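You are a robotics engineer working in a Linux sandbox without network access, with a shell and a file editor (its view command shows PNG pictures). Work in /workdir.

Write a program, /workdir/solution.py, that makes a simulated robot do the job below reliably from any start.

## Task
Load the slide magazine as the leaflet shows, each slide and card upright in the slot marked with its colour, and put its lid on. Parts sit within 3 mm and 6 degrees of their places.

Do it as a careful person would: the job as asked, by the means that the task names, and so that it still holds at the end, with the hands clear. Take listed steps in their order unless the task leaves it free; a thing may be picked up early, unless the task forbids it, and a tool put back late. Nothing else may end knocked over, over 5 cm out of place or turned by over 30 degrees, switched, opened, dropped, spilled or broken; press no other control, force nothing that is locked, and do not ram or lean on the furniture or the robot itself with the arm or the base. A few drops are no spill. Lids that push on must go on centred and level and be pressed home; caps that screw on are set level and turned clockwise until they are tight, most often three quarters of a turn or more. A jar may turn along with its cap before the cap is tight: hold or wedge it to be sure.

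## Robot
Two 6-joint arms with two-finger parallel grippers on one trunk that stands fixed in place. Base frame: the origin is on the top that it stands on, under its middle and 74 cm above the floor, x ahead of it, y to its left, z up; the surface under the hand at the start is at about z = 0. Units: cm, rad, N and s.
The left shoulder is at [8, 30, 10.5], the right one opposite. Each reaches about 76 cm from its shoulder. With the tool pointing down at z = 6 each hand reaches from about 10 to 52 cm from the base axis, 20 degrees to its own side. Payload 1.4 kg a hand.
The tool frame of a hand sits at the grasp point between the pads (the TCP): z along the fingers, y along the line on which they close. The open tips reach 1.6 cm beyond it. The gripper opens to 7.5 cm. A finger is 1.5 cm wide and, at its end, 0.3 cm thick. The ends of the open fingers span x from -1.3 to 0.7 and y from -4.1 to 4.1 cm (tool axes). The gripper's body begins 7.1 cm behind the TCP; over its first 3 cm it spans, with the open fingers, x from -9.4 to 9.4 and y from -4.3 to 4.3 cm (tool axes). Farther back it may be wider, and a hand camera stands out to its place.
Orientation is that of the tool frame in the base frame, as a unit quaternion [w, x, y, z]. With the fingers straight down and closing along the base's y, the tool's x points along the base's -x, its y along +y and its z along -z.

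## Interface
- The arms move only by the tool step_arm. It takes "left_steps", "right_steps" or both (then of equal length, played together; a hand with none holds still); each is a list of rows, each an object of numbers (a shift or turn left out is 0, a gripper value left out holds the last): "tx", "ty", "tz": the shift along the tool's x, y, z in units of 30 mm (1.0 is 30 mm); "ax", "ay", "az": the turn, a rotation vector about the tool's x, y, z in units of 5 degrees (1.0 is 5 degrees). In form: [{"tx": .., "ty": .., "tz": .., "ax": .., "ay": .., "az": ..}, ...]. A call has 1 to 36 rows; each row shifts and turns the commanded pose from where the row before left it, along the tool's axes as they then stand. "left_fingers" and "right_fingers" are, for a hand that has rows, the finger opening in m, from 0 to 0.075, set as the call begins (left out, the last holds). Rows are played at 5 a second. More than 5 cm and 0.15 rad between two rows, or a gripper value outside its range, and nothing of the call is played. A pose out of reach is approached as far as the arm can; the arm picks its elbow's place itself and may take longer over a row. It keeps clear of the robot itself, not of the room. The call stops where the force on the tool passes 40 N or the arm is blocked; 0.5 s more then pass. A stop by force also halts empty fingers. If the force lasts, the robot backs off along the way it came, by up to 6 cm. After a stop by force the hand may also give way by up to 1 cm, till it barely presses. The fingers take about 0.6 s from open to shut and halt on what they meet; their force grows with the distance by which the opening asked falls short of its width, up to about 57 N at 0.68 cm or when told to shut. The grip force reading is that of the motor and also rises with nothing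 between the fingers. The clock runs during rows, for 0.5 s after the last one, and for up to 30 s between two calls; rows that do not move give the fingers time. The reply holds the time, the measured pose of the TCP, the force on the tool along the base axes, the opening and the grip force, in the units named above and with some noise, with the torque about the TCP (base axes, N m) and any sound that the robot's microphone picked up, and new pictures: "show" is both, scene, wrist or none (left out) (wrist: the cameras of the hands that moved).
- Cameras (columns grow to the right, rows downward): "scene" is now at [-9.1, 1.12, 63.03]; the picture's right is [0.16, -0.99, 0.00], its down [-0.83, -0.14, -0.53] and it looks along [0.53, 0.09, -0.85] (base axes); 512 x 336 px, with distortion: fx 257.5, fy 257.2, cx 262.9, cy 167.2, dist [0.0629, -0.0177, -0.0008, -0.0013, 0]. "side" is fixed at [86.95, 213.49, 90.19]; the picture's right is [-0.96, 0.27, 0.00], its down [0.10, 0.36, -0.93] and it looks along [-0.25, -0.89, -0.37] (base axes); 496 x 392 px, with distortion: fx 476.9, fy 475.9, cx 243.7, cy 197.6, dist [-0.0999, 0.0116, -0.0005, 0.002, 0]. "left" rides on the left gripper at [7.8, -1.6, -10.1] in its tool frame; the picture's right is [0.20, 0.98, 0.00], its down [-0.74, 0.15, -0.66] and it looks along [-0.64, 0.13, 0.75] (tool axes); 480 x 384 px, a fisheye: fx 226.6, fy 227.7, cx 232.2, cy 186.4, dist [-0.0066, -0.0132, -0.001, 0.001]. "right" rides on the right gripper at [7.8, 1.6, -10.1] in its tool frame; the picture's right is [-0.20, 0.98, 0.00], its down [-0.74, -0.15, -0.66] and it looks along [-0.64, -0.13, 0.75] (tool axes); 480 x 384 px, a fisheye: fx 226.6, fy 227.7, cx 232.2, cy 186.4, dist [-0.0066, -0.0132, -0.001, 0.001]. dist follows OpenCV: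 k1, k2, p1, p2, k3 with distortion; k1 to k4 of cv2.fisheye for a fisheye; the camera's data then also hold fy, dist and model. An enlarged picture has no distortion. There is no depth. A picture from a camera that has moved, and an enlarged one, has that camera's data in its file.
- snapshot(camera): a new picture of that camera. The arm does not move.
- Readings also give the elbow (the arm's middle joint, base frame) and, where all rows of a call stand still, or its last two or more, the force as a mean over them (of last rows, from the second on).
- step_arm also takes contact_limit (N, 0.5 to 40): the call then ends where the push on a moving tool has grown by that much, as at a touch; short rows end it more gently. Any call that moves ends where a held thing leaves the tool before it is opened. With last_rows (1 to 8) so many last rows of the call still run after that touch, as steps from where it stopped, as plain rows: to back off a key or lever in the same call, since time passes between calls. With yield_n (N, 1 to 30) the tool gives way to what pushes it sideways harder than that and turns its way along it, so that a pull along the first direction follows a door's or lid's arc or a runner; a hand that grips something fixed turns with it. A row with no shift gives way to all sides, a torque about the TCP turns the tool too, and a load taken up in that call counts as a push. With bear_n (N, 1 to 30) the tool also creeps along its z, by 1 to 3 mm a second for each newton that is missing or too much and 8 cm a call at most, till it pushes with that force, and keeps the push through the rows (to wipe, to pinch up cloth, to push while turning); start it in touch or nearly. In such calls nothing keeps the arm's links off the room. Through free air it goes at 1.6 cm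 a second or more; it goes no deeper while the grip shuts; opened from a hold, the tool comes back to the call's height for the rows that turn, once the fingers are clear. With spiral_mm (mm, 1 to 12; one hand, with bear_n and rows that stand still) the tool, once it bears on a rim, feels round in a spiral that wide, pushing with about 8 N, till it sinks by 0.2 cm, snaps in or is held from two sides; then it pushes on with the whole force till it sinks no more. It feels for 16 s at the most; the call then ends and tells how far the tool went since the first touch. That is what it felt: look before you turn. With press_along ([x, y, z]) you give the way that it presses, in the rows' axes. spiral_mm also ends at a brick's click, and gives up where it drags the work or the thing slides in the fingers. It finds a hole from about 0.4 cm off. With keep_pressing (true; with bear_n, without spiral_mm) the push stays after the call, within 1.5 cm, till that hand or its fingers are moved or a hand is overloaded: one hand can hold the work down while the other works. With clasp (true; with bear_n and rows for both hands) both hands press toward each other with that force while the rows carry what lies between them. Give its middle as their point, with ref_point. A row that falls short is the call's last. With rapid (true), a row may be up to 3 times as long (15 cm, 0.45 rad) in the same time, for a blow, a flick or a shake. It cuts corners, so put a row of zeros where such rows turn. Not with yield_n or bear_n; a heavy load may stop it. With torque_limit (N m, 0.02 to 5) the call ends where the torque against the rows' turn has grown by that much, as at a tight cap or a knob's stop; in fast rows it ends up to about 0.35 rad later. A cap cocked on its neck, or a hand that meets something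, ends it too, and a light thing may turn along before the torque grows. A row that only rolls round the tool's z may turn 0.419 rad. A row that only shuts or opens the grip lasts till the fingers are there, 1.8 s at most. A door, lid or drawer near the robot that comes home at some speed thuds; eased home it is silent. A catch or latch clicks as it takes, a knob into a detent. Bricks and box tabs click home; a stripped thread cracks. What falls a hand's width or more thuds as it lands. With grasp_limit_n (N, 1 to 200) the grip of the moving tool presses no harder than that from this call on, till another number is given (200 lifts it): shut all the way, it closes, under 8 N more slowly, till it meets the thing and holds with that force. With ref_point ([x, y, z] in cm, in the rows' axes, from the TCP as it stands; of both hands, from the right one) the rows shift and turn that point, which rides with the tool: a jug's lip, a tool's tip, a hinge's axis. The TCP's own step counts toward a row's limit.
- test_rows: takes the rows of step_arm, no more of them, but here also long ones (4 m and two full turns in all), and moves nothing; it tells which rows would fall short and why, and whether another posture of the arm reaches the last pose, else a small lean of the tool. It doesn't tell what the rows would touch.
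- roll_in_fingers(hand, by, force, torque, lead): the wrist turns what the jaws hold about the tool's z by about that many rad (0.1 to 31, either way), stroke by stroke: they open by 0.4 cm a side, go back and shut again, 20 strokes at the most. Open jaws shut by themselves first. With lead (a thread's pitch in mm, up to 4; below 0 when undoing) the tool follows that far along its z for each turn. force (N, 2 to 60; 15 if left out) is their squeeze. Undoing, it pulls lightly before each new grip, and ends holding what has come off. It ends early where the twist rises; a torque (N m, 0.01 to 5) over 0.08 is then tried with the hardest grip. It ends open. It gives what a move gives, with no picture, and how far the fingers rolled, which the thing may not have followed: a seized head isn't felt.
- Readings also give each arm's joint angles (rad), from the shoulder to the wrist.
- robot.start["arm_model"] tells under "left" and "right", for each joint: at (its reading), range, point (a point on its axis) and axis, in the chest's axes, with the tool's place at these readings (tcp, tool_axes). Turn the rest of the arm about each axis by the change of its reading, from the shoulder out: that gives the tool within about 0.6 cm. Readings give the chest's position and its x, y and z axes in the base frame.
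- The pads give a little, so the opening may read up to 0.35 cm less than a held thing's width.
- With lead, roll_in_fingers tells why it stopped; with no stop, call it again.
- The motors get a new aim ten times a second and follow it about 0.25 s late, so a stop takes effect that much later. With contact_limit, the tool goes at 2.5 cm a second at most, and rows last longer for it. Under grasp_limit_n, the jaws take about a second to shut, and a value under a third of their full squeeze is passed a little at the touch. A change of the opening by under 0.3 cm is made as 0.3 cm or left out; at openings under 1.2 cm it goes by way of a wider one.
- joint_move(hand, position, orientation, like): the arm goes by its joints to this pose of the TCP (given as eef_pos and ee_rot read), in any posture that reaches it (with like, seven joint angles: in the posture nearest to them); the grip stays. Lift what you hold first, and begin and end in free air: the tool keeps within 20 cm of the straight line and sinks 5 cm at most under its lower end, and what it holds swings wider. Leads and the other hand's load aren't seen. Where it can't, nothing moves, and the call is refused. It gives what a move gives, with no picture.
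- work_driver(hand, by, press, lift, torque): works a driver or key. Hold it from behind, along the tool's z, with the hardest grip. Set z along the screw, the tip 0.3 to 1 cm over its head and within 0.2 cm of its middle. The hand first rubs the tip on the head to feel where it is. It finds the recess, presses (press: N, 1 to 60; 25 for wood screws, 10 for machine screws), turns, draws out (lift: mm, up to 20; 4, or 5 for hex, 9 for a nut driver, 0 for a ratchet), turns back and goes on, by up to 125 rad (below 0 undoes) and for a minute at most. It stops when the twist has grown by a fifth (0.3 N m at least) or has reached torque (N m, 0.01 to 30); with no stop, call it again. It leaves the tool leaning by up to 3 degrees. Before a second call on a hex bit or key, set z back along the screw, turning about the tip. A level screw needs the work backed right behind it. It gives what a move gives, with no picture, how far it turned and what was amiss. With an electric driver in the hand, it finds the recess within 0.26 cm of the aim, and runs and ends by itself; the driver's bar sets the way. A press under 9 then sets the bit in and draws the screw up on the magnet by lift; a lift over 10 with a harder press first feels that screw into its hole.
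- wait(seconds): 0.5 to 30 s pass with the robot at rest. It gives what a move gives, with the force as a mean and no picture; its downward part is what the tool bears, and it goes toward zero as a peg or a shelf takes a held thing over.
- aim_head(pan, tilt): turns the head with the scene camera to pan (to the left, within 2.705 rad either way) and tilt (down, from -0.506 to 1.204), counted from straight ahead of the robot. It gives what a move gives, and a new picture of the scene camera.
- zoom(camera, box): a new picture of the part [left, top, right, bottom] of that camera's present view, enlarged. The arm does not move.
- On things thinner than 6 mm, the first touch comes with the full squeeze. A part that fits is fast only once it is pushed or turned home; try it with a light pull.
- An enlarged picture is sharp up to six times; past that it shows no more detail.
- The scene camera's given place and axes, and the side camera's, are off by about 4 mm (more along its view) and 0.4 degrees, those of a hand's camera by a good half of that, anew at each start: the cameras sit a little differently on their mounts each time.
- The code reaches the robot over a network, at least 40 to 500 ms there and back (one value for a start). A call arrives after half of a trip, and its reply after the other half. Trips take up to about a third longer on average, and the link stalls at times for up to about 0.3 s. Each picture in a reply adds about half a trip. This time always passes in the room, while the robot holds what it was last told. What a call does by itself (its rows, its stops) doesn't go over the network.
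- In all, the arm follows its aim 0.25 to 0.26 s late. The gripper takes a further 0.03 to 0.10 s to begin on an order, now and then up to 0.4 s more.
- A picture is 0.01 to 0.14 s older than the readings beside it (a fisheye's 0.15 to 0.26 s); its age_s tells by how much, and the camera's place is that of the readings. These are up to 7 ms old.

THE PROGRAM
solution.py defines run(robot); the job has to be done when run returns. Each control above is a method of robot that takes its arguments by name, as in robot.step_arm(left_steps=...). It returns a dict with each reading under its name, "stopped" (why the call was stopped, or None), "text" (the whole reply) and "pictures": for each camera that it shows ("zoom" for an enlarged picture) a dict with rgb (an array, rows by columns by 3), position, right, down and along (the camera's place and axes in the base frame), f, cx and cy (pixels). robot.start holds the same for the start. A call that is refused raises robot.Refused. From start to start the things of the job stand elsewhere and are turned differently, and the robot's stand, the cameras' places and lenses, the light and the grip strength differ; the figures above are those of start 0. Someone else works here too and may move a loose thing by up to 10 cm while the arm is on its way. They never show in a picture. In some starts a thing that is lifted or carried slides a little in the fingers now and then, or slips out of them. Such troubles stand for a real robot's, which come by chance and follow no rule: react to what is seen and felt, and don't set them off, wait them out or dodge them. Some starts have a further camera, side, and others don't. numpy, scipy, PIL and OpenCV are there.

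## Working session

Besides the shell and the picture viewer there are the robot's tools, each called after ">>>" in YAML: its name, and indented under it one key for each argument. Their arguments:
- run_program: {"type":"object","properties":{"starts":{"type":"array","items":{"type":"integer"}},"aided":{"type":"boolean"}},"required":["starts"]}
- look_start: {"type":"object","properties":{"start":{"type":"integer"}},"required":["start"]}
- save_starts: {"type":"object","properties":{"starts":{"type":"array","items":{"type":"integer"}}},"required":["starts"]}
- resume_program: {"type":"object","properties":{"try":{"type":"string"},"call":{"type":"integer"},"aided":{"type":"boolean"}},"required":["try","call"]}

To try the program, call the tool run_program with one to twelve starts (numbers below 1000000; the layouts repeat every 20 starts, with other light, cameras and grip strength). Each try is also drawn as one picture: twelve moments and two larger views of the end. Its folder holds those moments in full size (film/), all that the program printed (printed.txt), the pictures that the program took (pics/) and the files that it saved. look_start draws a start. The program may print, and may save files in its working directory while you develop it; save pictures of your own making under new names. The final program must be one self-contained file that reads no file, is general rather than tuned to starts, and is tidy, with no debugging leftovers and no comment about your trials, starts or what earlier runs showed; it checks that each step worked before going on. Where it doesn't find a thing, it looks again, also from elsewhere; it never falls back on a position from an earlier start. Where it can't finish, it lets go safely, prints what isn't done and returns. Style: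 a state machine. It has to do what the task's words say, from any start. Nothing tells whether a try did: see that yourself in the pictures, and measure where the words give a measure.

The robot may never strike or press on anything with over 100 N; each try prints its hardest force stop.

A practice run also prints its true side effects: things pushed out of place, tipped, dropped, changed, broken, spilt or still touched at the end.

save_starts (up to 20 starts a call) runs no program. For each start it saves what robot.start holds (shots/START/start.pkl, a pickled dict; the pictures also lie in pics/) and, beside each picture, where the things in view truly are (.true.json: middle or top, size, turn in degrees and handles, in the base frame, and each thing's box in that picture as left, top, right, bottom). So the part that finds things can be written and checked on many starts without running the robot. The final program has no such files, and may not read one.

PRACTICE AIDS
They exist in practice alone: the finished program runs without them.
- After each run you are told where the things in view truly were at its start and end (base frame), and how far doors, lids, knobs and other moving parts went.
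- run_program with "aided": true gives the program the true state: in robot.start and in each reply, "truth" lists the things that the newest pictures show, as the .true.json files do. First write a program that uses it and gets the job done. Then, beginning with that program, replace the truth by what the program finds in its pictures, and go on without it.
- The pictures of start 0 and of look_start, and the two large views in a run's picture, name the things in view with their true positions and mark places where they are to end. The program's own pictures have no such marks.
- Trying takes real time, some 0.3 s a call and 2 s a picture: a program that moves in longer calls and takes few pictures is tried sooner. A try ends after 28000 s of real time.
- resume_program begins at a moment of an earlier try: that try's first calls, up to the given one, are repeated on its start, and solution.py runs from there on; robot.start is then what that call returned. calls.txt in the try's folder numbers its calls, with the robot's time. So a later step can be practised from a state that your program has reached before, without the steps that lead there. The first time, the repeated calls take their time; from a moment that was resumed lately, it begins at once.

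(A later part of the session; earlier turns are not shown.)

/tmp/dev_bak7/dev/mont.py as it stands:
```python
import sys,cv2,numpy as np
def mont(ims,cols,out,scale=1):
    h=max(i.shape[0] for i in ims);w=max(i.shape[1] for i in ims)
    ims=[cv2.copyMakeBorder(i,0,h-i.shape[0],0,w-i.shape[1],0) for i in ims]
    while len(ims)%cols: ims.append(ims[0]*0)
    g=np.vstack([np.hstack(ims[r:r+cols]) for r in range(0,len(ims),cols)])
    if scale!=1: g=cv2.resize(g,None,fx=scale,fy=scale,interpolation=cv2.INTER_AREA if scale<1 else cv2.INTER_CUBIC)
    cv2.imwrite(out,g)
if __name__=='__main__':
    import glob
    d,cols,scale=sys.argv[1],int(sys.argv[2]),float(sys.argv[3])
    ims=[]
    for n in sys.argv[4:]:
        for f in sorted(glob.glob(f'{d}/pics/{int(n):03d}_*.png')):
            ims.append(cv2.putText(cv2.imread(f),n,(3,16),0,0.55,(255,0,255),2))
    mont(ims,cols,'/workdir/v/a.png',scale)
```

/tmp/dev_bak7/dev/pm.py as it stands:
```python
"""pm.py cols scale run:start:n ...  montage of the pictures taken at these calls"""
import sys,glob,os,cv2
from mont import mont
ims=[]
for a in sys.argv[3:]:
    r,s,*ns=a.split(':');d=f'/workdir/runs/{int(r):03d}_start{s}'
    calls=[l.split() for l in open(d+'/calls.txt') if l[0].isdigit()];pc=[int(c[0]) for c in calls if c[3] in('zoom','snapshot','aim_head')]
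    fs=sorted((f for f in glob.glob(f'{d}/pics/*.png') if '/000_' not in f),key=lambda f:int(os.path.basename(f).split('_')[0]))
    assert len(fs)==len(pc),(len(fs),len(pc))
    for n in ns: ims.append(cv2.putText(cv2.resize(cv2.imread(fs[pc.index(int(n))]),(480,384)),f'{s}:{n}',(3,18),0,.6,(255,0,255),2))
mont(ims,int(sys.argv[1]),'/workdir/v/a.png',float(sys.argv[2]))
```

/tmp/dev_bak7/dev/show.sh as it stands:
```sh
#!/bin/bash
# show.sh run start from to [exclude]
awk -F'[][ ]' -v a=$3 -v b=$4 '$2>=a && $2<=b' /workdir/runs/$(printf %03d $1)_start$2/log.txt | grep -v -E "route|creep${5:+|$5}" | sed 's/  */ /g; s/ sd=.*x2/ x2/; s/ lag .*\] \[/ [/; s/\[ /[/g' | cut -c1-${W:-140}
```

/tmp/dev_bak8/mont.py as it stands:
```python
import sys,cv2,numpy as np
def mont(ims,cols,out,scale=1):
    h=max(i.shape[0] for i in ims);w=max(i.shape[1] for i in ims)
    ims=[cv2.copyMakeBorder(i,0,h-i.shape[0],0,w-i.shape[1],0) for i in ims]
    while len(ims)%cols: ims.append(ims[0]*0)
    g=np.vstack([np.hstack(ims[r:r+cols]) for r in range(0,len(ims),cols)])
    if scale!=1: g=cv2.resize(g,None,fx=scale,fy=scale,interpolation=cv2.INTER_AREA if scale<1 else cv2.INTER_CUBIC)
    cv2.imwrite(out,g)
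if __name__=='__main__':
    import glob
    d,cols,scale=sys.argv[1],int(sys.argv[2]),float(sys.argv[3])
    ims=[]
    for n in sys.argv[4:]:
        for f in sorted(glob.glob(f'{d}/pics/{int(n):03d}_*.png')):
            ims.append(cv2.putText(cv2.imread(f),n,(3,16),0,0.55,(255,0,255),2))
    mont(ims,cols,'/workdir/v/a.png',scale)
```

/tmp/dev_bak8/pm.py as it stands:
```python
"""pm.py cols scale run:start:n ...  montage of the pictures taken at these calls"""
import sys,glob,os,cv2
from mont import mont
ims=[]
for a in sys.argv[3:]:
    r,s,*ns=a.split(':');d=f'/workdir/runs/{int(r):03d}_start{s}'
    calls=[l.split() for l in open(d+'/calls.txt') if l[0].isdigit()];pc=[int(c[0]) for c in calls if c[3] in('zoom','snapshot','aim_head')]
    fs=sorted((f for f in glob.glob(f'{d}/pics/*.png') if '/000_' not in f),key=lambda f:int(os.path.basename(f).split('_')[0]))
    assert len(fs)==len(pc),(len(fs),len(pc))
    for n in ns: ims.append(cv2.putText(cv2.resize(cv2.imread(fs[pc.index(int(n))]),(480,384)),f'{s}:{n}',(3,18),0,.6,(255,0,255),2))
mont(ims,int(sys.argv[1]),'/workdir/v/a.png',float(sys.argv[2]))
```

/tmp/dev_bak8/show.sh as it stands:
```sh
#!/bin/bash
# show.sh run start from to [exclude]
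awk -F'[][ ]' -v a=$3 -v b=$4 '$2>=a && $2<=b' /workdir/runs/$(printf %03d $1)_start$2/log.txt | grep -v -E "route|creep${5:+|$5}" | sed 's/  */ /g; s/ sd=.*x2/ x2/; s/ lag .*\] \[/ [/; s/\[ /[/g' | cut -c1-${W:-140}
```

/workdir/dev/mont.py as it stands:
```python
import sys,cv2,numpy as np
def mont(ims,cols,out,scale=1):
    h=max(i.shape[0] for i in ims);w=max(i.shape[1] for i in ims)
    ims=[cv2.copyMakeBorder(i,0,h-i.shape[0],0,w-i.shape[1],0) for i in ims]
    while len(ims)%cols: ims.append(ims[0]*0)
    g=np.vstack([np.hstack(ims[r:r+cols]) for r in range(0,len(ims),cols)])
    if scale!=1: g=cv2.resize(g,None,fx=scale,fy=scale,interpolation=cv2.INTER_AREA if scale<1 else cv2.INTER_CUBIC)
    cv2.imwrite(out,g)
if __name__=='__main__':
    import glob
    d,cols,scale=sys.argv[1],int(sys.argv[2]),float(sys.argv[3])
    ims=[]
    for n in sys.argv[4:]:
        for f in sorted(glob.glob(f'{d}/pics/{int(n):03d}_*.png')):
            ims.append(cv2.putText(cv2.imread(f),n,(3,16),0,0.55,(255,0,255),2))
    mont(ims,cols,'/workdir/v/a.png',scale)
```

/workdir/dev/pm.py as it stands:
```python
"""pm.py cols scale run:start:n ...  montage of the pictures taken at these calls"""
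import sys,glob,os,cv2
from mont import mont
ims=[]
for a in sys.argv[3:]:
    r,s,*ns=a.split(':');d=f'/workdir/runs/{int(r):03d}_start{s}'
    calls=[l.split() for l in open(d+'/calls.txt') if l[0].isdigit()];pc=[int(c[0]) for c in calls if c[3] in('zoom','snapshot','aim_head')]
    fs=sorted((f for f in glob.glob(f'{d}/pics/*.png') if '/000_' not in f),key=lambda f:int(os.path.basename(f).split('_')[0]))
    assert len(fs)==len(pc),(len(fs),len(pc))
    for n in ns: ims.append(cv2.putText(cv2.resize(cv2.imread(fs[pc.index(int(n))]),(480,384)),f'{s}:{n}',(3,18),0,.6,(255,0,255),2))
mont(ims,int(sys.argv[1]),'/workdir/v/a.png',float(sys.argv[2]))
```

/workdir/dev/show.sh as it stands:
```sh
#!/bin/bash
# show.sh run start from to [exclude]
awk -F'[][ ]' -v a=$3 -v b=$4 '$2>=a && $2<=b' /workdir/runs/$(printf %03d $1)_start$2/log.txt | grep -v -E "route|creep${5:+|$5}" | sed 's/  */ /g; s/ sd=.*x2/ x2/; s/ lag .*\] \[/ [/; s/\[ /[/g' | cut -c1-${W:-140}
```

View /workdir/runs/043_start5810/film.png

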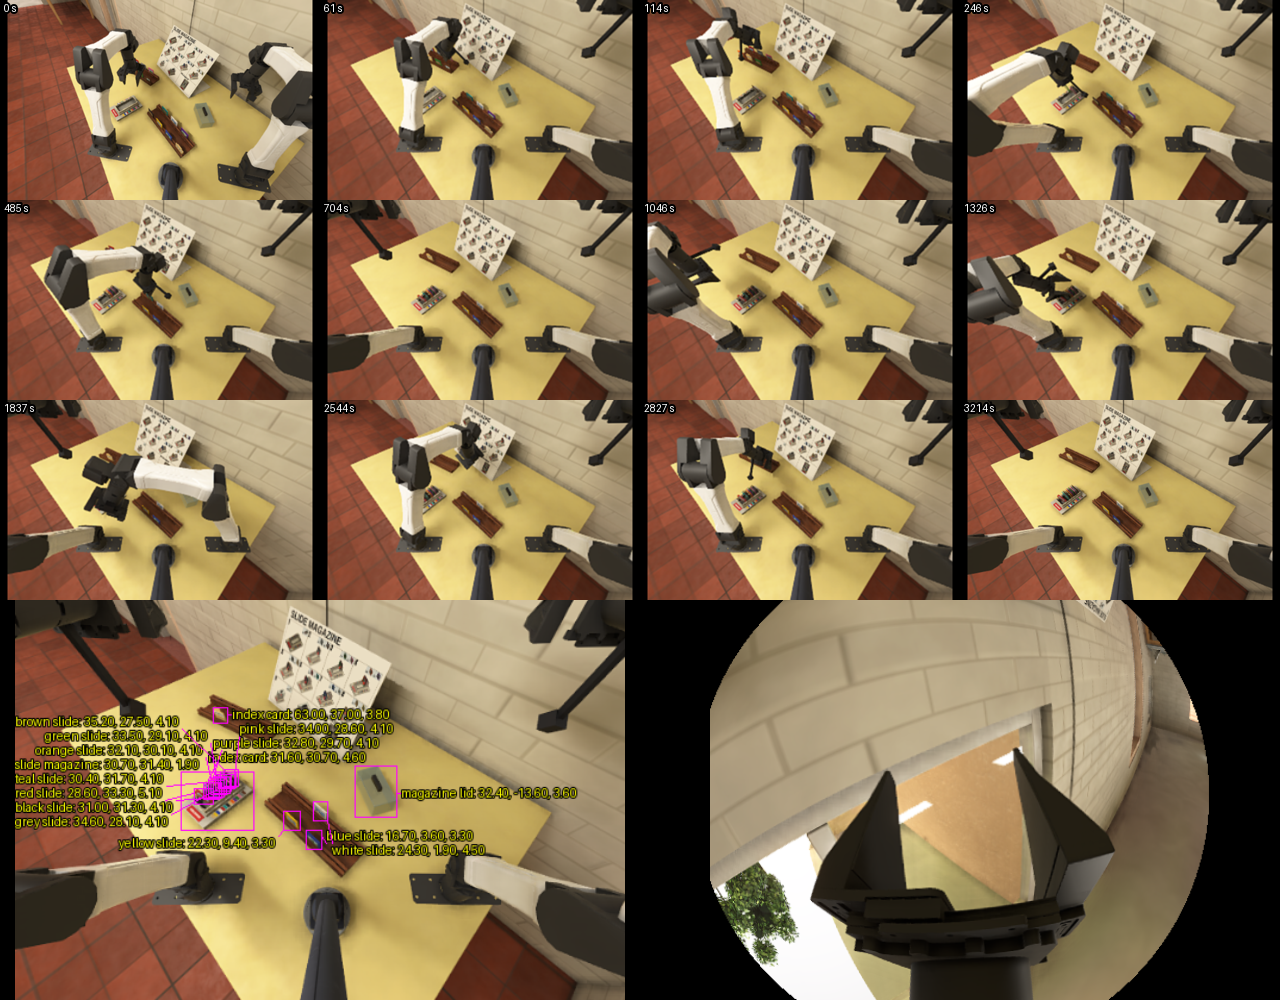

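```bash
cd /workdir/dev; ls ../runs/043_start5810/pics | grep png | awk -F_ '$1>=283 && $1<=335' | tr '\n' ' '; python3 pm.py 3 0.8 43:5810:287:297:298:300:301:303:314:317:320
```

```text
284_zoom.png 285_zoom.png 287_zoom.png 289_zoom.png 293_zoom.png 295_zoom.png 296_zoom.png 298_zoom.png 299_zoom.png 305_zoom.png 306_zoom.png 311_zoom.png 312_zoom.png 316_zoom.png 318_zoom.png 325_zoom.png 330_zoom.png 331_zoom.png 332_zoom.png 333_zoom.png 335_zoom.png Traceback (most recent call last):
  File "/workdir/dev/pm.py", line 10, in <module>
    for n in ns: ims.append(cv2.putText(cv2.resize(cv2.imread(fs[pc.index(int(n))]),(480,384)),f'{s}:{n}',(3,18),0,.6,(255,0,255),2))
                                                                 ~~~~~~~~^^^^^^^^
ValueError: 314 is not in list
```

```bash
cd /workdir/dev; cat p4b_fallen.py; W=170 ./show.sh 43 5810 280 335 | head -70
```

```text
# ---------------------------------------------------------------- looking for a part that has fallen

FIVE = np.linspace(-1, 1, 5)
ON_EACH_EDGE = pose(about(1, np.arange(4) * np.pi / 2))
BRIGHTER, YELLOWER = (1, 0, 0), (0, 0, 1)


class Face:
    """The spots by which a part is known: a rim of its colour, a patch of other colours, and a ring round it.

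    Its outline is the same after each of the turns. What tells them apart is that, in the patch, each odd spot's
    colour lies farther along the cue than that of the even one before it.
    """

    def __init__(self, colour, normal, rim, patch, ring, turns=(np.eye(4),), cue=(0, 0, 0)):
        self.colour, self.normal, self.points = colour, np.array(normal), np.vstack([rim, patch, ring])
        self.cuts, self.turns, self.cue = np.cumsum([len(rim), len(patch)]), np.array(turns), np.array(cue)
        self.pairs = np.arange(*self.cuts).reshape(-1, 2)


def border(xs, ys, zs):
    """The points of a flat grid that lie on its border."""
    points = grid(xs, ys, zs)
    return points[((points == points.min(0)) | (points == points.max(0))).sum(1) > 1]


def slide_face(name):
    ring = border(2.9 * FIVE, [0], 2.9 * FIVE)
    if name == "card":
        rim = np.vstack([grid(2.2 * FIVE, [0], [-2.2, -1.2, 0, 2.1]), grid([-0.9, 0, 0.9], [0], [3.05])])
        label = grid(1.8 * FIVE, [0], [0.65, 1.45])
        return Face(PALETTE[name], (0, 1, 0), rim, label, ring[ring[:, 2] < 2], ON_EACH_EDGE)
    rim = np.vstack([border(2.15 * FIVE, [0], 2.15 * FIVE), grid(1.5 * FIVE, [0], [-1.55, 1.55])])
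    return Face(PALETTE[name], (0, 1, 0), rim, grid(1.45 * FIVE, [0], [0.9, -0.9]), ring, ON_EACH_EDGE, YELLOWER)


def lid_top():
    rim = np.vstack([border(2.8 * FIVE, 5.8 * FIVE, [5.6]), grid([-1, 0, 1], [-4.3, 4.3], [5.6])])
    return Face(TINT, UP, rim, grid([-0.3, 0.3], 2.1 * FIVE, [7.18]), border(3.9 * FIVE, 7 * FIVE, [5.6]))


def lid_side():
    rim, ring = grid([-3.3], 5.8 * FIVE, 2.8 + 2.3 * FIVE), border([-3.3], 7 * FIVE, 2.8 + 3.4 * FIVE)
    turns = np.eye(4), pose(turn([np.pi, 0, 0]), (0, 0, 5.6))
    return Face(TINT, (1, 0, 0), rim, grid([-0.6], 2.1 * FIVE, [6.7, -1.1]), ring, turns, BRIGHTER)


class Ground:
    """The table and the boxes on it, round a place, as a shape rests on them."""

    def __init__(self, place, boxes, shape):
        self.origin, steps = shift(*place[:2]), np.arange(-120, 121) / 4
        self.boxes = [box for box in boxes if box.distance(place) < 25]
        above, rays = inv(self.origin @ shift(z=1000)), grid(steps, steps, [-1000])
        depths = [box.at(above).grown(0.03).depth(rays) for box in self.boxes] + [np.ones(len(rays))]
        self.heights = 1000 * (1 - np.min(depths, axis=0)).reshape(len(steps), -1)
        self.points = np.vstack([apply(box.T, grid(*[h * FIVE if h > 0.5 else [0] for h in box.half]))
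                                 for box in shape.boxes])

    def landed(self, poses):
        return self.points @ np.swapaxes(poses[:, :3, :3], 1, 2) + poses[:, None, :3, 3]

    def rest(self, poses):
        """These poses, which are counted from the place, each let down till the shape touches."""
        x, y, z = np.moveaxis(self.landed(poses), -1, 0)
        i, j = np.clip(4 * np.array([x, y]) + 120.5, 0, 240).astype(int)
        poses[:, 2, 3] += (self.heights[i, j] - z).max(1) + 0.1
        return self.origin @ poses

    def gaps(self, poses):
        """How far the shape is from touching at these poses, which lie close together."""
        points = self.landed(poses)
        near = [box for box in self.boxes if box.distance(points[0]).min() < 3]
        return np.min([points[..., 2]] + [box.distance(points) for box in near], axis=(0, 2)) - 0.1


class View:
    """A picture that was taken from the pose eye; boxes in the camera's frame hide parts of it."""

    def __init__(self, picture, eye, hiding):
        self.picture, self.eye, self.hiding, self.cast = picture, eye, hiding, picture.cast()
        rays = picture.rays(grid(np.arange(0, picture.width, 3), np.arange(0, picture.height, 3)))
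        rays /= np.linalg.norm(rays, axis=1, keepdims=True)
        self.ranges = np.min([box.depth(rays) for box in hiding], axis=0).reshape((picture.width + 2) // 3, -1)

    def spots(self, face, poses):
        """The face's spots in the camera's frame, for each pose."""
        T = (inv(self.eye) @ poses).astype(np.float32)
        return face.points.astype(np.float32) @ np.swapaxes(T[:, :3, :3], 1, 2) + T[:, None, :3, 3]

    def shown(self, face, poses):
        """For each pose, which spots are in view, and how well the face as a whole is, up to 1."""
        X, back = self.spots(face, poses), self.eye[:3, 3] - poses[:, :3, 3]
        uv = self.picture.pixels(X)
        i, j = np.moveaxis(np.clip(uv / 3 + 0.5, 0, np.subtract(self.ranges.shape, 1)).astype(int), -1, 0)
        shown = self.picture.inside(uv) & (np.linalg.norm(X, axis=-1) < self.ranges[i, j] + 0.3)
        facing = np.abs((poses[:, :3, :3] @ face.normal * back).sum(1)) / np.linalg.norm(back, axis=1)
        return shown, np.clip(2 * facing - 0.3, 0, 1) * shown.mean(1) ** 2

    def likeness(self, face, poses, shown):
        """For each pose, how much the spots that are shown look like the face's, up to 1."""
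        got = hue_space(self.picture.sample(self.picture.pixels(self.spots(face, poses)), 1.0))
        shades = hue_space(np.minimum(np.exp(SHADES) * self.cast * face.colour, 1))
        on_rim = np.arange(len(face.points)) < face.cuts[0]
        fitting = shown / (1 + (((got - np.median(shades, axis=0)) ** 2).sum(-1) / 0.04) ** 2) + 1e-9
        for _ in range(2):
            middle = (fitting * on_rim)[:, None] @ got / (fitting @ on_rim)[:, None, None]
            unlike = ((got - middle) ** 2).sum(-1) / (0.1 * np.linalg.norm(middle, axis=-1) + 0.05) ** 2
            fitting = shown * np.where(on_rim, 1, unlike ** 2) / (1 + unlike ** 2) + 1e-9
        sums, counts = (np.add.reduceat(values, [0, *face.cuts], axis=1) for values in (fitting, 1.0 * shown))
        rim, patch, ring = ((sums + 0.3) / (counts + 1)).T
        misfit = (np.linalg.norm(middle - shades, axis=-1) + 0.1 * np.abs(SHADES[:, 0] + 0.1)).min(1)
        cued = np.diff(got[:, face.pairs] @ face.cue)[..., 0] * shown[:, face.pairs].all(2)
        upright = 0.8 + 0.2 * np.tanh(cued.sum(1))
        return rim ** 2 * patch * (0.5 + 0.5 * ring) * upright / (1 + (misfit / 0.2) ** 2)


class Scanner:
    """Looks for a shape with a face in several views at once."""

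    def __init__(self, shape, face, views, ground):
        self.shape, self.face, self.views, self.ground = shape, face, views, ground
        self.random = np.random.default_rng(0)

    def likeness(self, poses):
        total, weights = 0, 0.3
        for view in self.views:
            shown, weight = view.shown(self.face, poses)
            total, weights = total + weight * view.likeness(self.face, poses, shown), weights + weight
        return total / weights

    def scatter(self, stance, radius, count=40000):
        """Poses in which it might rest within a radius, in a stance or tilted from that."""
        x, y, yaw, *tilts = self.random.normal(size=(5, count)) * np.c_[[radius / 2, radius / 2, 9, 0.3, 0.3]]
        R = turn(np.c_[(*tilts, 0 * x)] * (np.arange(count) % 2)[:, None]) @ about(2, yaw)
        return self.ground.rest(pose(R, np.c_[x, y, 0 * x]) @ stance @ self.random.choice(self.face.turns, count))

    def leads(self, poses, keep):
        """The likeliest few of these poses, each drawn toward what the views show, with its likeness."""
        scores = np.concatenate([self.likeness(some) for some in np.array_split(poses, 1 + len(poses) // 4000)])
        for _ in range(keep):
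            T = poses[scores.argmax()]
            scores[np.linalg.norm(poses[:, :3, 3] - T[:3, 3], axis=1) < 1.2] = -1
            for size in (1, 1, 0.7, 0.7, 0.5, 0.35, 0.25):
                steps = size * self.random.normal(size=(200, 6)) * [0.4, 0.4, 0.4, 0.13, 0.13, 0.13]
                near = T @ np.vstack([self.face.turns, twist(steps)])
                values = self.likeness(near) / (1 + (self.ground.gaps(near) / 1.2) ** 2)
                T = near[values.argmax()]
            yield values.max(), T

    def confirm(self, T):
        """How surely the shape is at about the pose T, and where just it is; the views may be a little askew."""
        information, pull, merits = np.linalg.inv(spread_of(0.5, 8)), np.zeros(6), [np.array([0, 0.3])]
        for view in self.views:
            match = Fitter(view.picture, self.shape, inv(view.eye) @ T, view.hiding).find(spread_of(0.3, 3), 1, 600)
            shown, (weight,) = view.shown(self.face, T[None])
            merits.append([weight * match.score * view.likeness(self.face, view.eye @ match.T[None], shown)[0], weight])
            if match.score > 0.45:
                told = np.linalg.solve(np.eye(6) + match.information @ spread_of(0.2, 1.5), match.information)
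                information, pull = information + told, pull + told @ untwist(inv(T) @ view.eye @ match.T)
        return np.divide(*np.sum(merits, axis=0)), T @ twist(np.linalg.solve(information, pull))

    def find(self, stance, berths, radius):
        """How surely the shape rests within a radius, in about this stance or in one of these berths, and its pose."""
        leads = [T for _, T in sorted(self.leads(self.scatter(stance, radius), 6), key=lambda lead: -lead[0])[:3]]
        leads += list(berths[np.argsort(-self.likeness(berths))[:4]]) if len(berths) else []
        best = max(leads, key=lambda T: self.confirm(T)[0])
        return max(map(self.confirm, best @ self.face.turns), key=lambda find: find[0])
[281 529s] #226 rack s=0.75 c=0.44 n=43 d=[0.01 0.04 0.02 -0.02 0.2 -0.18] x2=1
[281 529s] #227 W rack s=0.56 c=0.71 n=36 d=[0.12 -0.75 -0.05 -0.01 -0. -1.47] x2=1
[281 529s] #228 red s=0.93 c=0.85 n=11 d=[0.01 0.01 0.02 -0.06 0.12 -0.02] x2=0
[281 529s] GRASP left red op=7.0
[282 532s] nudge [-0.21 0.15 0.64 0.13 -0.52 0.13] -> [-0.09 -0.07 0.33 -0.6 -0.44 -0.41] [0 14 -11 -3 -14 6] [-3.0, -1.6, 0.6]
[283 534s] nudge [-0.09 -0.07 0.33 -0.6 -0.44 -0.41] -> [0.2 0.01 0.58 0. -1.66 -0.61] [0 0 2 -20 0 -7] [-1.5, -0.8, 0.9]
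[284 535s] nudge [0.2 0.01 0.58 0. -1.66 -0.61] -> [0.03 -0.02 -0.14 -0.37 -0.3 -0.14] [1 8 -1 13 11 7] [-2.9, -1.0, 0.5]
[287 541s] #229 red s=0.86 c=0.70 n=22 d=[-0.03 0.1 0.1 0.18 0.18 0.01] x2=2
[287 541s] #230 W red s=0.93 c=0.70 n=22 d=[-0.03 0.15 0.11 -0.92 0.36 0.02] x2=2
[287 541s] CARRY left red op=4.91 off=[-30.44 27.79 6. -1.45 -0.73 9.14]
[288 546s] STOPPED step_arm stopped in row 20 (left hand): the held thing left the tool; the commanded pose is now the measured one
[288 546s] PRINT Trouble: the left arm was stopped: stopped in row 20 (left hand): the held thing left the tool; the commanded pose is now the measured one
[288 546s] RECOVER left red op=3.12 off=[0.14 -1.5 6.74 -0.26 0.41 -0.26]
[291 553s] SEARCH left red op=5.61 off=[0. 0. 0. 0. 0. 0.]
[292 553s] #231 magazine s=0.83 c=0.92 n=148 d=[-0.04 -0.05 0.02 -0.02 0.02 -0.11] x2=0
[292 553s] #232 W magazine s=0.83 c=0.92 n=148 d=[-0.05 -0.05 0.01 -0. 0.02 -0.13] x2=0
[293 553s] #233 rack s=0.75 c=0.87 n=237 d=[-0.06 0.01 -0. -0.07 -0.05 -0.17] x2=1
[293 553s] #234 W rack s=0.75 c=0.87 n=237 d=[-0.06 0.01 -0.01 -0.08 -0.05 -0.2 ] x2=0
[294 553s] #235 rack s=0.81 c=0.86 n=207 d=[0.09 0.09 0.02 0.04 -0.11 0.25] x2=2
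[294 553s] #236 W rack s=0.82 c=0.86 n=207 d=[0.09 0.09 0.02 0.05 -0.1 0.28] x2=0
[295 553s] #237 lid s=0.79 c=0.98 n=134 d=[-0.44 -0.66 0.02 -0.04 -0.04 0.3 ] x2=1
[295 553s] #238 W lid s=0.79 c=0.98 n=134 d=[-0.45 -0.66 0.03 -0.04 -0.05 0.3 ] x2=0
[295 553s] CHOOSE left red op=5.61 off=[0. 0. 0. 0. 0. 0.]
[295 553s] INSPECT left red op=5.61 off=[0. 0. 0. 0. 0. 0.]
[297 565s] #239 magazine s=0.58 c=0.86 n=90 d=[0.34 -0.11 -0.13 -0.16 -0.34 -0.21] x2=8
[297 565s] #240 W magazine s=0.58 c=0.86 n=90 d=[0.35 -0.15 -0.12 -0.23 -0.27 -0.32] x2=4
[298 565s] #241 red s=0.25 c=0.59 n=18 d=[0.01 0. 0.01 -0.02 -0.03 0. ] x2=0
[298 565s] #242 W red s=0.30 c=0.61 n=21 d=[-0.01 0.02 0.99 -0.03 2.32 0. ] x2=3
[300 570s] #243 magazine s=0.59 c=0.78 n=65 d=[-0.1 -0.03 -0.01 -0.03 0.04 -0.02] x2=1
[300 570s] #244 W magazine s=0.59 c=0.78 n=65 d=[-0.1 -0.02 -0.01 -0.03 -0.04 -0.08] x2=0
[301 570s] #245 red s=0.09 c=0.54 n=19 d=[-0.01 -0. -0. 0.04 -0.04 0.01] x2=0
[301 570s] #246 W red s=0.27 c=0.52 n=20 d=[-0.15 -0.02 0.46 0.03 2.79 0.01] x2=2
[303 574s] #247 magazine s=0.56 c=0.88 n=107 d=[-0.01 -0.09 -0.09 -0.34 0.04 -0.12] x2=3
[303 574s] #248 W magazine s=0.56 c=0.88 n=107 d=[-0.02 -0.13 -0.06 -0.4 0.1 -0.14] x2=3
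[304 574s] #249 red s=0.17 c=0.45 n=21 d=[-0. 0. 0. -0.03 -0.08 0. ] x2=0
[304 574s] #250 W red s=0.35 c=0.57 n=25 d=[-0.06 -0.04 1. 0.08 1.44 0.01] x2=3
[304 574s] PRINT Trouble: the red slide isn't in its seat
[304 574s] RECOVER left red op=5.61 off=[0. 0. 0. 0. 0. 0.]
[308 584s] SEARCH left red op=5.61 off=[0. 0. 0. 0. 0. 0.]
[309 584s] #251 magazine s=0.82 c=0.92 n=150 d=[-0.01 0.06 0. 0.01 -0.01 0.18] x2=1
[309 584s] #252 W magazine s=0.82 c=0.92 n=150 d=[-0.01 0.07 0. 0. 0.01 0.23] x2=0
[310 584s] #253 rack s=0.75 c=0.87 n=237 d=[-0.01 -0. -0. -0.06 -0.04 -0.09] x2=0
[310 584s] #254 W rack s=0.75 c=0.87 n=237 d=[-0.01 -0. -0.01 -0.07 -0.04 -0.1 ] x2=0
[311 584s] #255 rack s=0.82 c=0.86 n=207 d=[0.02 -0.01 0.01 0.05 -0.04 0.16] x2=1
[311 584s] #256 W rack s=0.82 c=0.86 n=207 d=[0.03 -0.01 0.01 0.05 -0.04 0.18] x2=0
[312 584s] #257 lid s=0.78 c=0.98 n=134 d=[-0. -0. 0.01 -0.04 0. 0.01] x2=0
[312 584s] #258 W lid s=0.78 c=0.98 n=134 d=[-0. -0. 0.01 -0.04 0.01 0.01] x2=0
[312 584s] RETRIEVE left red op=5.61 off=[0. 0. 0. 0. 0. 0.]
[313 584s] #259 magazine s=0.80 c=0.93 n=148 d=[0.01 0. -0. 0.05 0.03 0.11] x2=0
[315 599s] #260 magazine s=0.77 c=0.91 n=172 d=[0.02 -0.18 -0.07 -0.39 -0.05 -0.15] x2=1
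[317 608s] #261 magazine s=0.77 c=0.90 n=226 d=[0.02 0.12 0.06 0.24 -0.22 0.38] x2=1
[319 612s] #262 magazine s=0.80 c=0.86 n=130 d=[-0.12 0.03 0.06 0. 0.28 0.04] x2=0
[321 617s] #263 magazine s=0.74 c=0.89 n=162 d=[0.2 0.06 0.03 0. -0.02 -0.27] x2=1
[323 651s] #264 magazine s=0.80 c=0.92 n=127 d=[0.02 0.01 0. -0.01 0.05 0.09] x2=1
[325 658s] #265 magazine s=0.79 c=0.95 n=195 d=[-0.01 -0.23 -0.04 -0.55 -0.02 -0.06] x2=2
[327 666s] #266 magazine s=0.78 c=0.83 n=147 d=[-0.1 -0.03 0.03 -0. 0.24 0.15] x2=0
[329 670s] #267 magazine s=0.82 c=0.96 n=179 d=[0.14 0.05 0.03 -0.12 -0.23 -0.05] x2=1
[331 674s] #268 magazine s=0.77 c=0.82 n=110 d=[0.2 0.09 0.01 0.02 -0.21 -0.16] x2=1
[335 706s] #269 magazine s=0.00 c=0.00 n=1 d=[0. 0. 0. 0. 0. 0.] x2=0
```

```bash
cd /workdir/dev; python3 pm.py 3 0.9 43:5810:287:297:298:300:303:313:315:317:319:321:325:329
```

```text
(no output)
```

View /workdir/v/a.png

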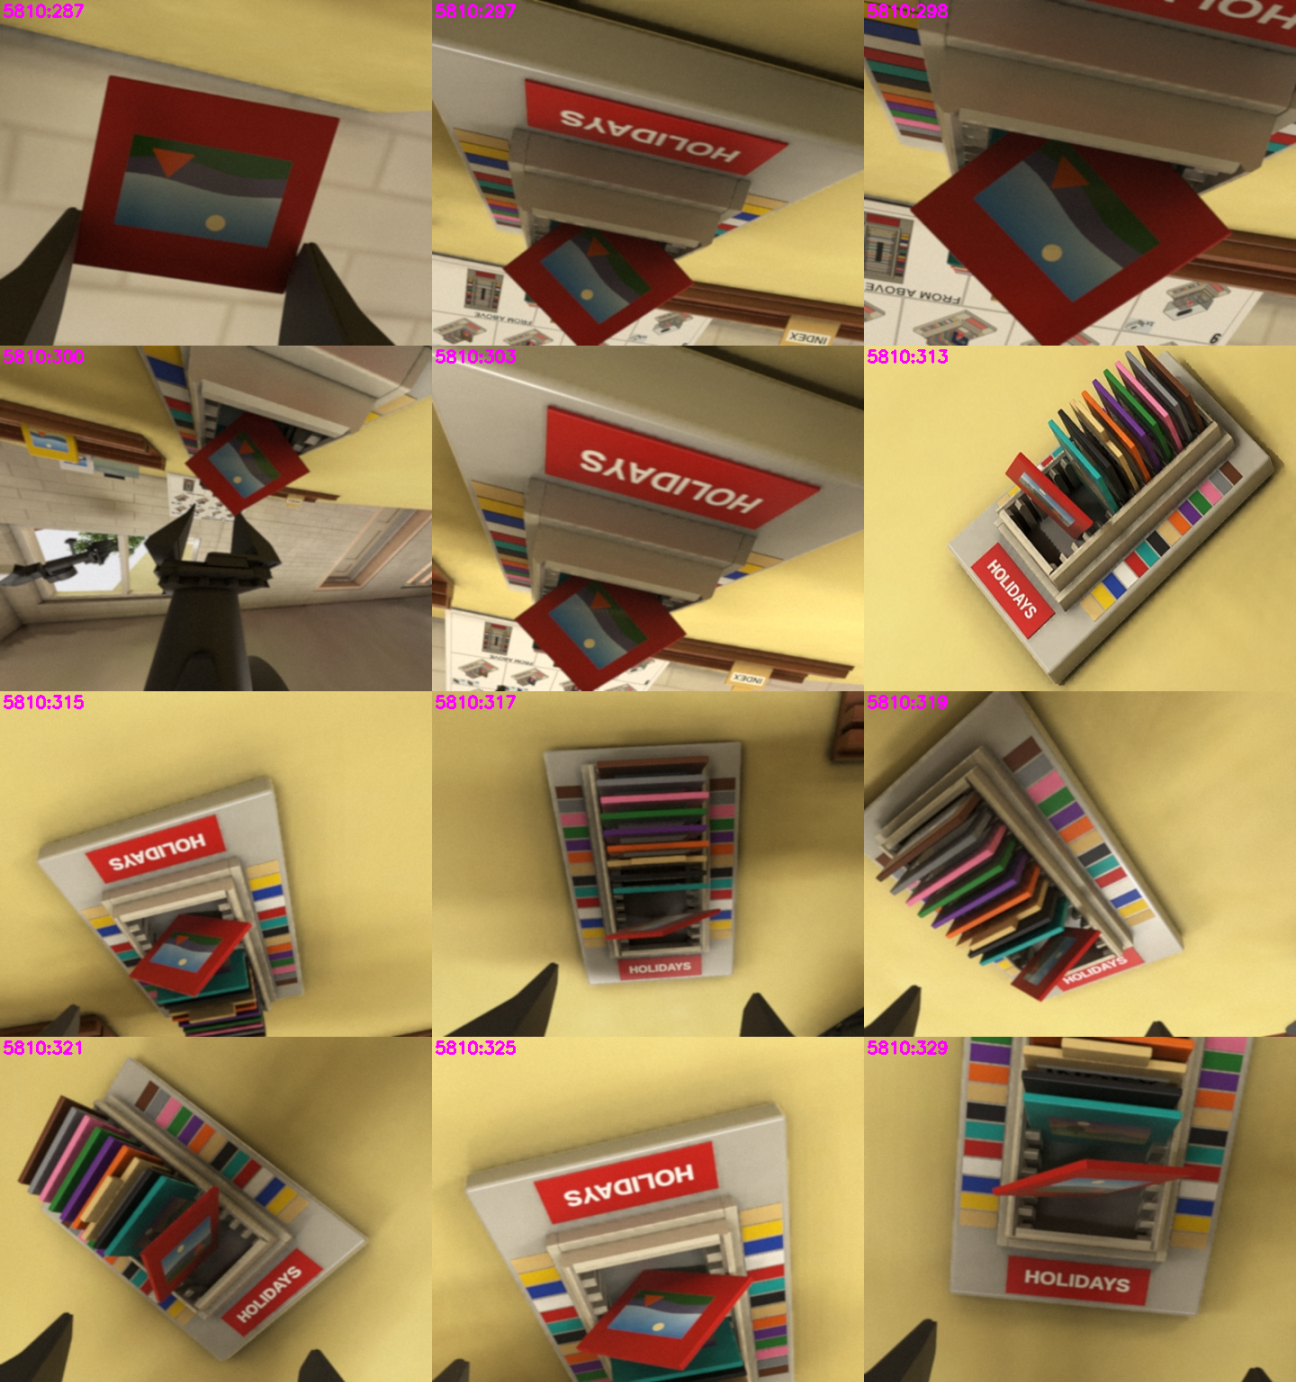

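```bash
cd /workdir/dev; for f in ../runs/0{2[0-9],30,32,38,39,40,42,43}_start*/log.txt; do grep -B12 -A1 -E "PRINT Trouble.*(left the tool|has left the fingers)" $f 2>/dev/null | grep -E "CARRY|ALIGN|GRASP|INSERT|PRINT|RECOVER|OFFER" | tail -3 | sed "s|^|${f:8:14} |; s/  */ /g; s/the commanded.*//" | cut -c1-150; done; cat x8.py; ls *.py | tr '\n' ' '
```

```text
024_start1208/ [401 728s] GRASP left lid op=4.03
024_start1208/ [406 736s] PRINT Trouble: the left arm was stopped: stopped in row 6 (left hand): the held thing left the tool; 
024_start1208/ [406 736s] RECOVER left lid op=0.0 off=[ 25.33 19.62 2.49 -0.06 0.92 -17.8 ]
027_start2/log [117 252s] GRASP left pink op=2.44
027_start2/log [124 267s] PRINT Trouble: the pink slide has left the fingers
027_start2/log [124 267s] RECOVER left pink op=0.0 off=[ 16.06 7.06 6.47 0.22 0.06 147.16]
027_start8/log [108 200s] GRASP left pink op=2.42
027_start8/log [115 215s] PRINT Trouble: the pink slide has left the fingers
027_start8/log [115 215s] RECOVER left pink op=0.0 off=[-20.33 -5.53 6.78 0.06 0. 20.18]
032_start3017/ [326 668s] INSERT right white op=4.93 off=[0.32 0.7 3.07 1.27 0.71 0.86]
032_start3017/ [327 671s] PRINT Trouble: the right arm was stopped: stopped in row 12 (right hand): the held thing left the tool; 
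032_start3017/ [327 671s] RECOVER right white op=4.09 off=[ 0.56 1.13 2.41 5.32 -3.5 1.47]
032_start3200/ [324 605s] CARRY left yellow op=0.23 off=[-18.41 -2.32 6.4 0.67 -0.71 176.21]
032_start3200/ [325 607s] PRINT Trouble: the left arm was stopped: stopped in row 5 (left hand): the held thing left the tool; 
032_start3200/ [325 607s] RECOVER left yellow op=0.0 off=[ -16.08 -2.11 8.64 -1.39 -1.47 -162.48]
032_start4117/ [445 887s] CARRY right lid op=1.13 off=[ -9.16 -21.15 5.24 -0.04 0.4 -32.2 ]
032_start4117/ [446 890s] PRINT Trouble: the right arm was stopped: stopped in row 8 (right hand): the held thing left the tool; 
032_start4117/ [446 890s] RECOVER right lid op=0.0 off=[ 1.78 -11.03 9.3 -2.79 -11.11 -15.71]
038_start5009/ [298 682s] RECOVER right purple op=4.92 off=[ 0.06 0.07 2.04 0.79 0.07 -0.23]
038_start5009/ [301 691s] PRINT Trouble: the right arm was stopped: stopped in row 13 (right hand): the held thing left the tool; 
038_start5009/ [301 691s] RECOVER right purple op=2.0 off=[ 9.91 -7.66 31.58 -4.13 1.59 -26.67]
038_start5213/ [96 209s] CARRY right pink op=0.22 off=[-26.22 19.15 39.77 -1.24 51.86 2.39]
038_start5213/ [97 225s] PRINT Trouble: the right arm was stopped: stopped in row 14 (right hand): the held thing left the tool; 
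038_start5213/ [97 225s] RECOVER right pink op=0.0 off=[ -9.77 -3.04 17.96 -22.39 -0.21 4.09]
040_start5213/ [219 476s] CARRY left black op=0.2 off=[ 12.79 -10.91 5.39 3.25 4.06 -86.77]
040_start5213/ [220 479s] PRINT Trouble: the left arm was stopped: stopped in row 8 (left hand): the held thing left the tool; 
040_start5213/ [220 479s] RECOVER left black op=0.0 off=[ 3.25 -16.16 21.05 -20.52 -5.17 -73.06]
043_start5613/ [363 771s] GRASP right yellow op=2.41
043_start5613/ [365 779s] PRINT Trouble: the right arm was stopped: stopped in row 7 (right hand): the held thing left the tool; 
043_start5613/ [365 779s] RECOVER right yellow op=0.0 off=[-12.46 22.68 5.72 -0.15 -0.57 93.03]
043_start5810/ [287 541s] CARRY left red op=4.91 off=[-30.44 27.79 6. -1.45 -0.73 9.14]
043_start5810/ [288 546s] PRINT Trouble: the left arm was stopped: stopped in row 20 (left hand): the held thing left the tool; 
043_start5810/ [288 546s] RECOVER left red op=3.12 off=[ 0.14 -1.5 6.74 -0.26 0.41 -0.26]
_WHICH=[14];_LIDS=4;_KEEP=[]
# practice: every chosen part is let go once on its way
_dropped={};_D['save']=True
_WHICH=globals().get('_WHICH',range(15));_LIDS=globals().get('_LIDS',3)
def _tr(p):
    key={'card':'index card','lid':'magazine lid'}.get(p.name,p.name+' slide');t=_D['truth'] or []
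    t=t['things'] if isinstance(t,dict) else t
    c=[x for x in t if x['name']==key];c.sort(key=lambda x:np.linalg.norm(np.array(x['centre'])-p.T[:3,3]))
    return (c[0]['centre'],c[0]['yaw'],c[0]['tilt']) if c else None
def _car(j):
    plan,arm,part=j.plan,j.plan.arm,j.plan.part;k=j.parts.index(part)
    if _dropped.get(k,0)>=(_LIDS if k==14 else 1) or k not in _WHICH or not plan.grip.upright: return
    if k in _dropped: _log('RESULT',part.name,'held again',j.troubles)
    _dropped[k]=_dropped.get(k,0)+1;j.troubles=0;j.vain_searches=0
    R=np.random.default_rng(k+int(abs(j.magazine.T[0,3])*100)+77*_dropped[k])
    over=plan.placing(0,part.descent[0][1] if plan.base else 0)
    path=j.route(arm,arm.solve(arm.raised(over,part.clear,part.rise(over@part.local)))[0],None)
    share=R.uniform(0,.7)**1.5
    aims=arm.rows(path,3.0);m=int(share*(len(aims)-3))
    if m: arm.play(aims[:m])
    arm.play([arm.aim+np.r_[0,0,0,R.normal(size=2)*(.2 if k==14 else .07),0]]*2)
    arm.play([arm.aim]*3,**{arm.hand+'_fingers':min(7.5,plan.grip.width+1.5)/100});arm.grip(0)
    _log('DROP',part.name,round(share,2),np.round(part.T[:3,3],1))
    raise Trouble('practice drop')
def _cho(j):
    part=next((p for p in j.parts if p.status!='done'),None)
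    if j.plan and j.plan.part.status=='done' and j.plan.part in j.things: _log('RESULT',j.plan.part.name,'OK',j.troubles,_tr(j.plan.part))
    if part and not any(a.held for a in j.arms) and (j.troubles>6 or j.vain_searches):
        _log('RESULT',part.name,'FAILED',_tr(part));part.status='done';j.things.remove(part);j.troubles=j.vain_searches=0
        j.park(*j.arms)
    elif part and j.troubles>9: j.troubles=max(j.troubles,MOST_TROUBLES-1+(j.troubles>=MOST_TROUBLES))
_ly=Cell.lay
def _ly2(self,part,T):
    _ly(self,part,T);_log('FOUND',part.name,np.round(apply(part.T,[0,0,3.6*(part.name=='lid')]),1),'up',np.round(part.T[:3,2],2),'n',np.round(part.T[:3,1],2),part.holder and part.holder.name,'snap',np.round(apart(T,part.T),2),'truth',_tr(part))
Cell.lay=_ly2
_sc=Cell.scan
def _sc2(self,part,place,radius):
    r=_sc(self,part,place,radius);_log('SCAN',np.round(place[:2]),round(radius),f'sure {r[0]:.2f}',_vec(r[1]));return r
Cell.scan=_sc2
_HOOKS.update(carry=_car,choose=_cho)
def _cho2(j):
    for k,p in enumerate(j.parts):
        if k not in _WHICH and k not in _KEEP: p.status='done'
    if j.plan and j.plan.part is not j.lid and j.plan.part not in j.things: j.plan=None
    return _cho(j)
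_HOOKS.update(choose=_cho2)
al.py c1.py c2.py c3.py c4.py c5.py calib.py col.py col2.py col3.py col4.py col5.py col6.py col7.py col8.py cp.py dbg1.py dd.py devlog.py drops.py e1.py e10.py e11.py e12.py e2.py e3.py e4.py e5.py e6.py e7.py e8.py e9.py ed.py ev.py ev2.py ev3.py ev4.py f1.py faces.py feas.py fuzz.py fv.py fv2.py held.py ho.py k1.py k2.py k3.py k4.py k5.py k6.py kin0.py lab.py lib.py lint.py m1.py m2.py m3.py m4.py mock.py mock0.py mont.py mv.py neg.py p0_head.py p1_geom.py p2_kin.py p3_fit.py p4_kit.py p4b_fallen.py p5_belief.py p6_arm.py p7_cell.py p8_plan.py p9_job.py pl.py pm.py pv.py reach.py reach2.py rf.py rf2.py rf3.py same.py sc.py sh.py sharp.py slips.py sm.py st1.py st2.py st3.py stats.py sv.py t.py t1.py t2.py t3.py truth.py util.py w2.py wides.py wl.py wr.py x1.py x11.py x2.py x3.py x4.py x5.py x6.py x7.py x8.py x9.py 
```

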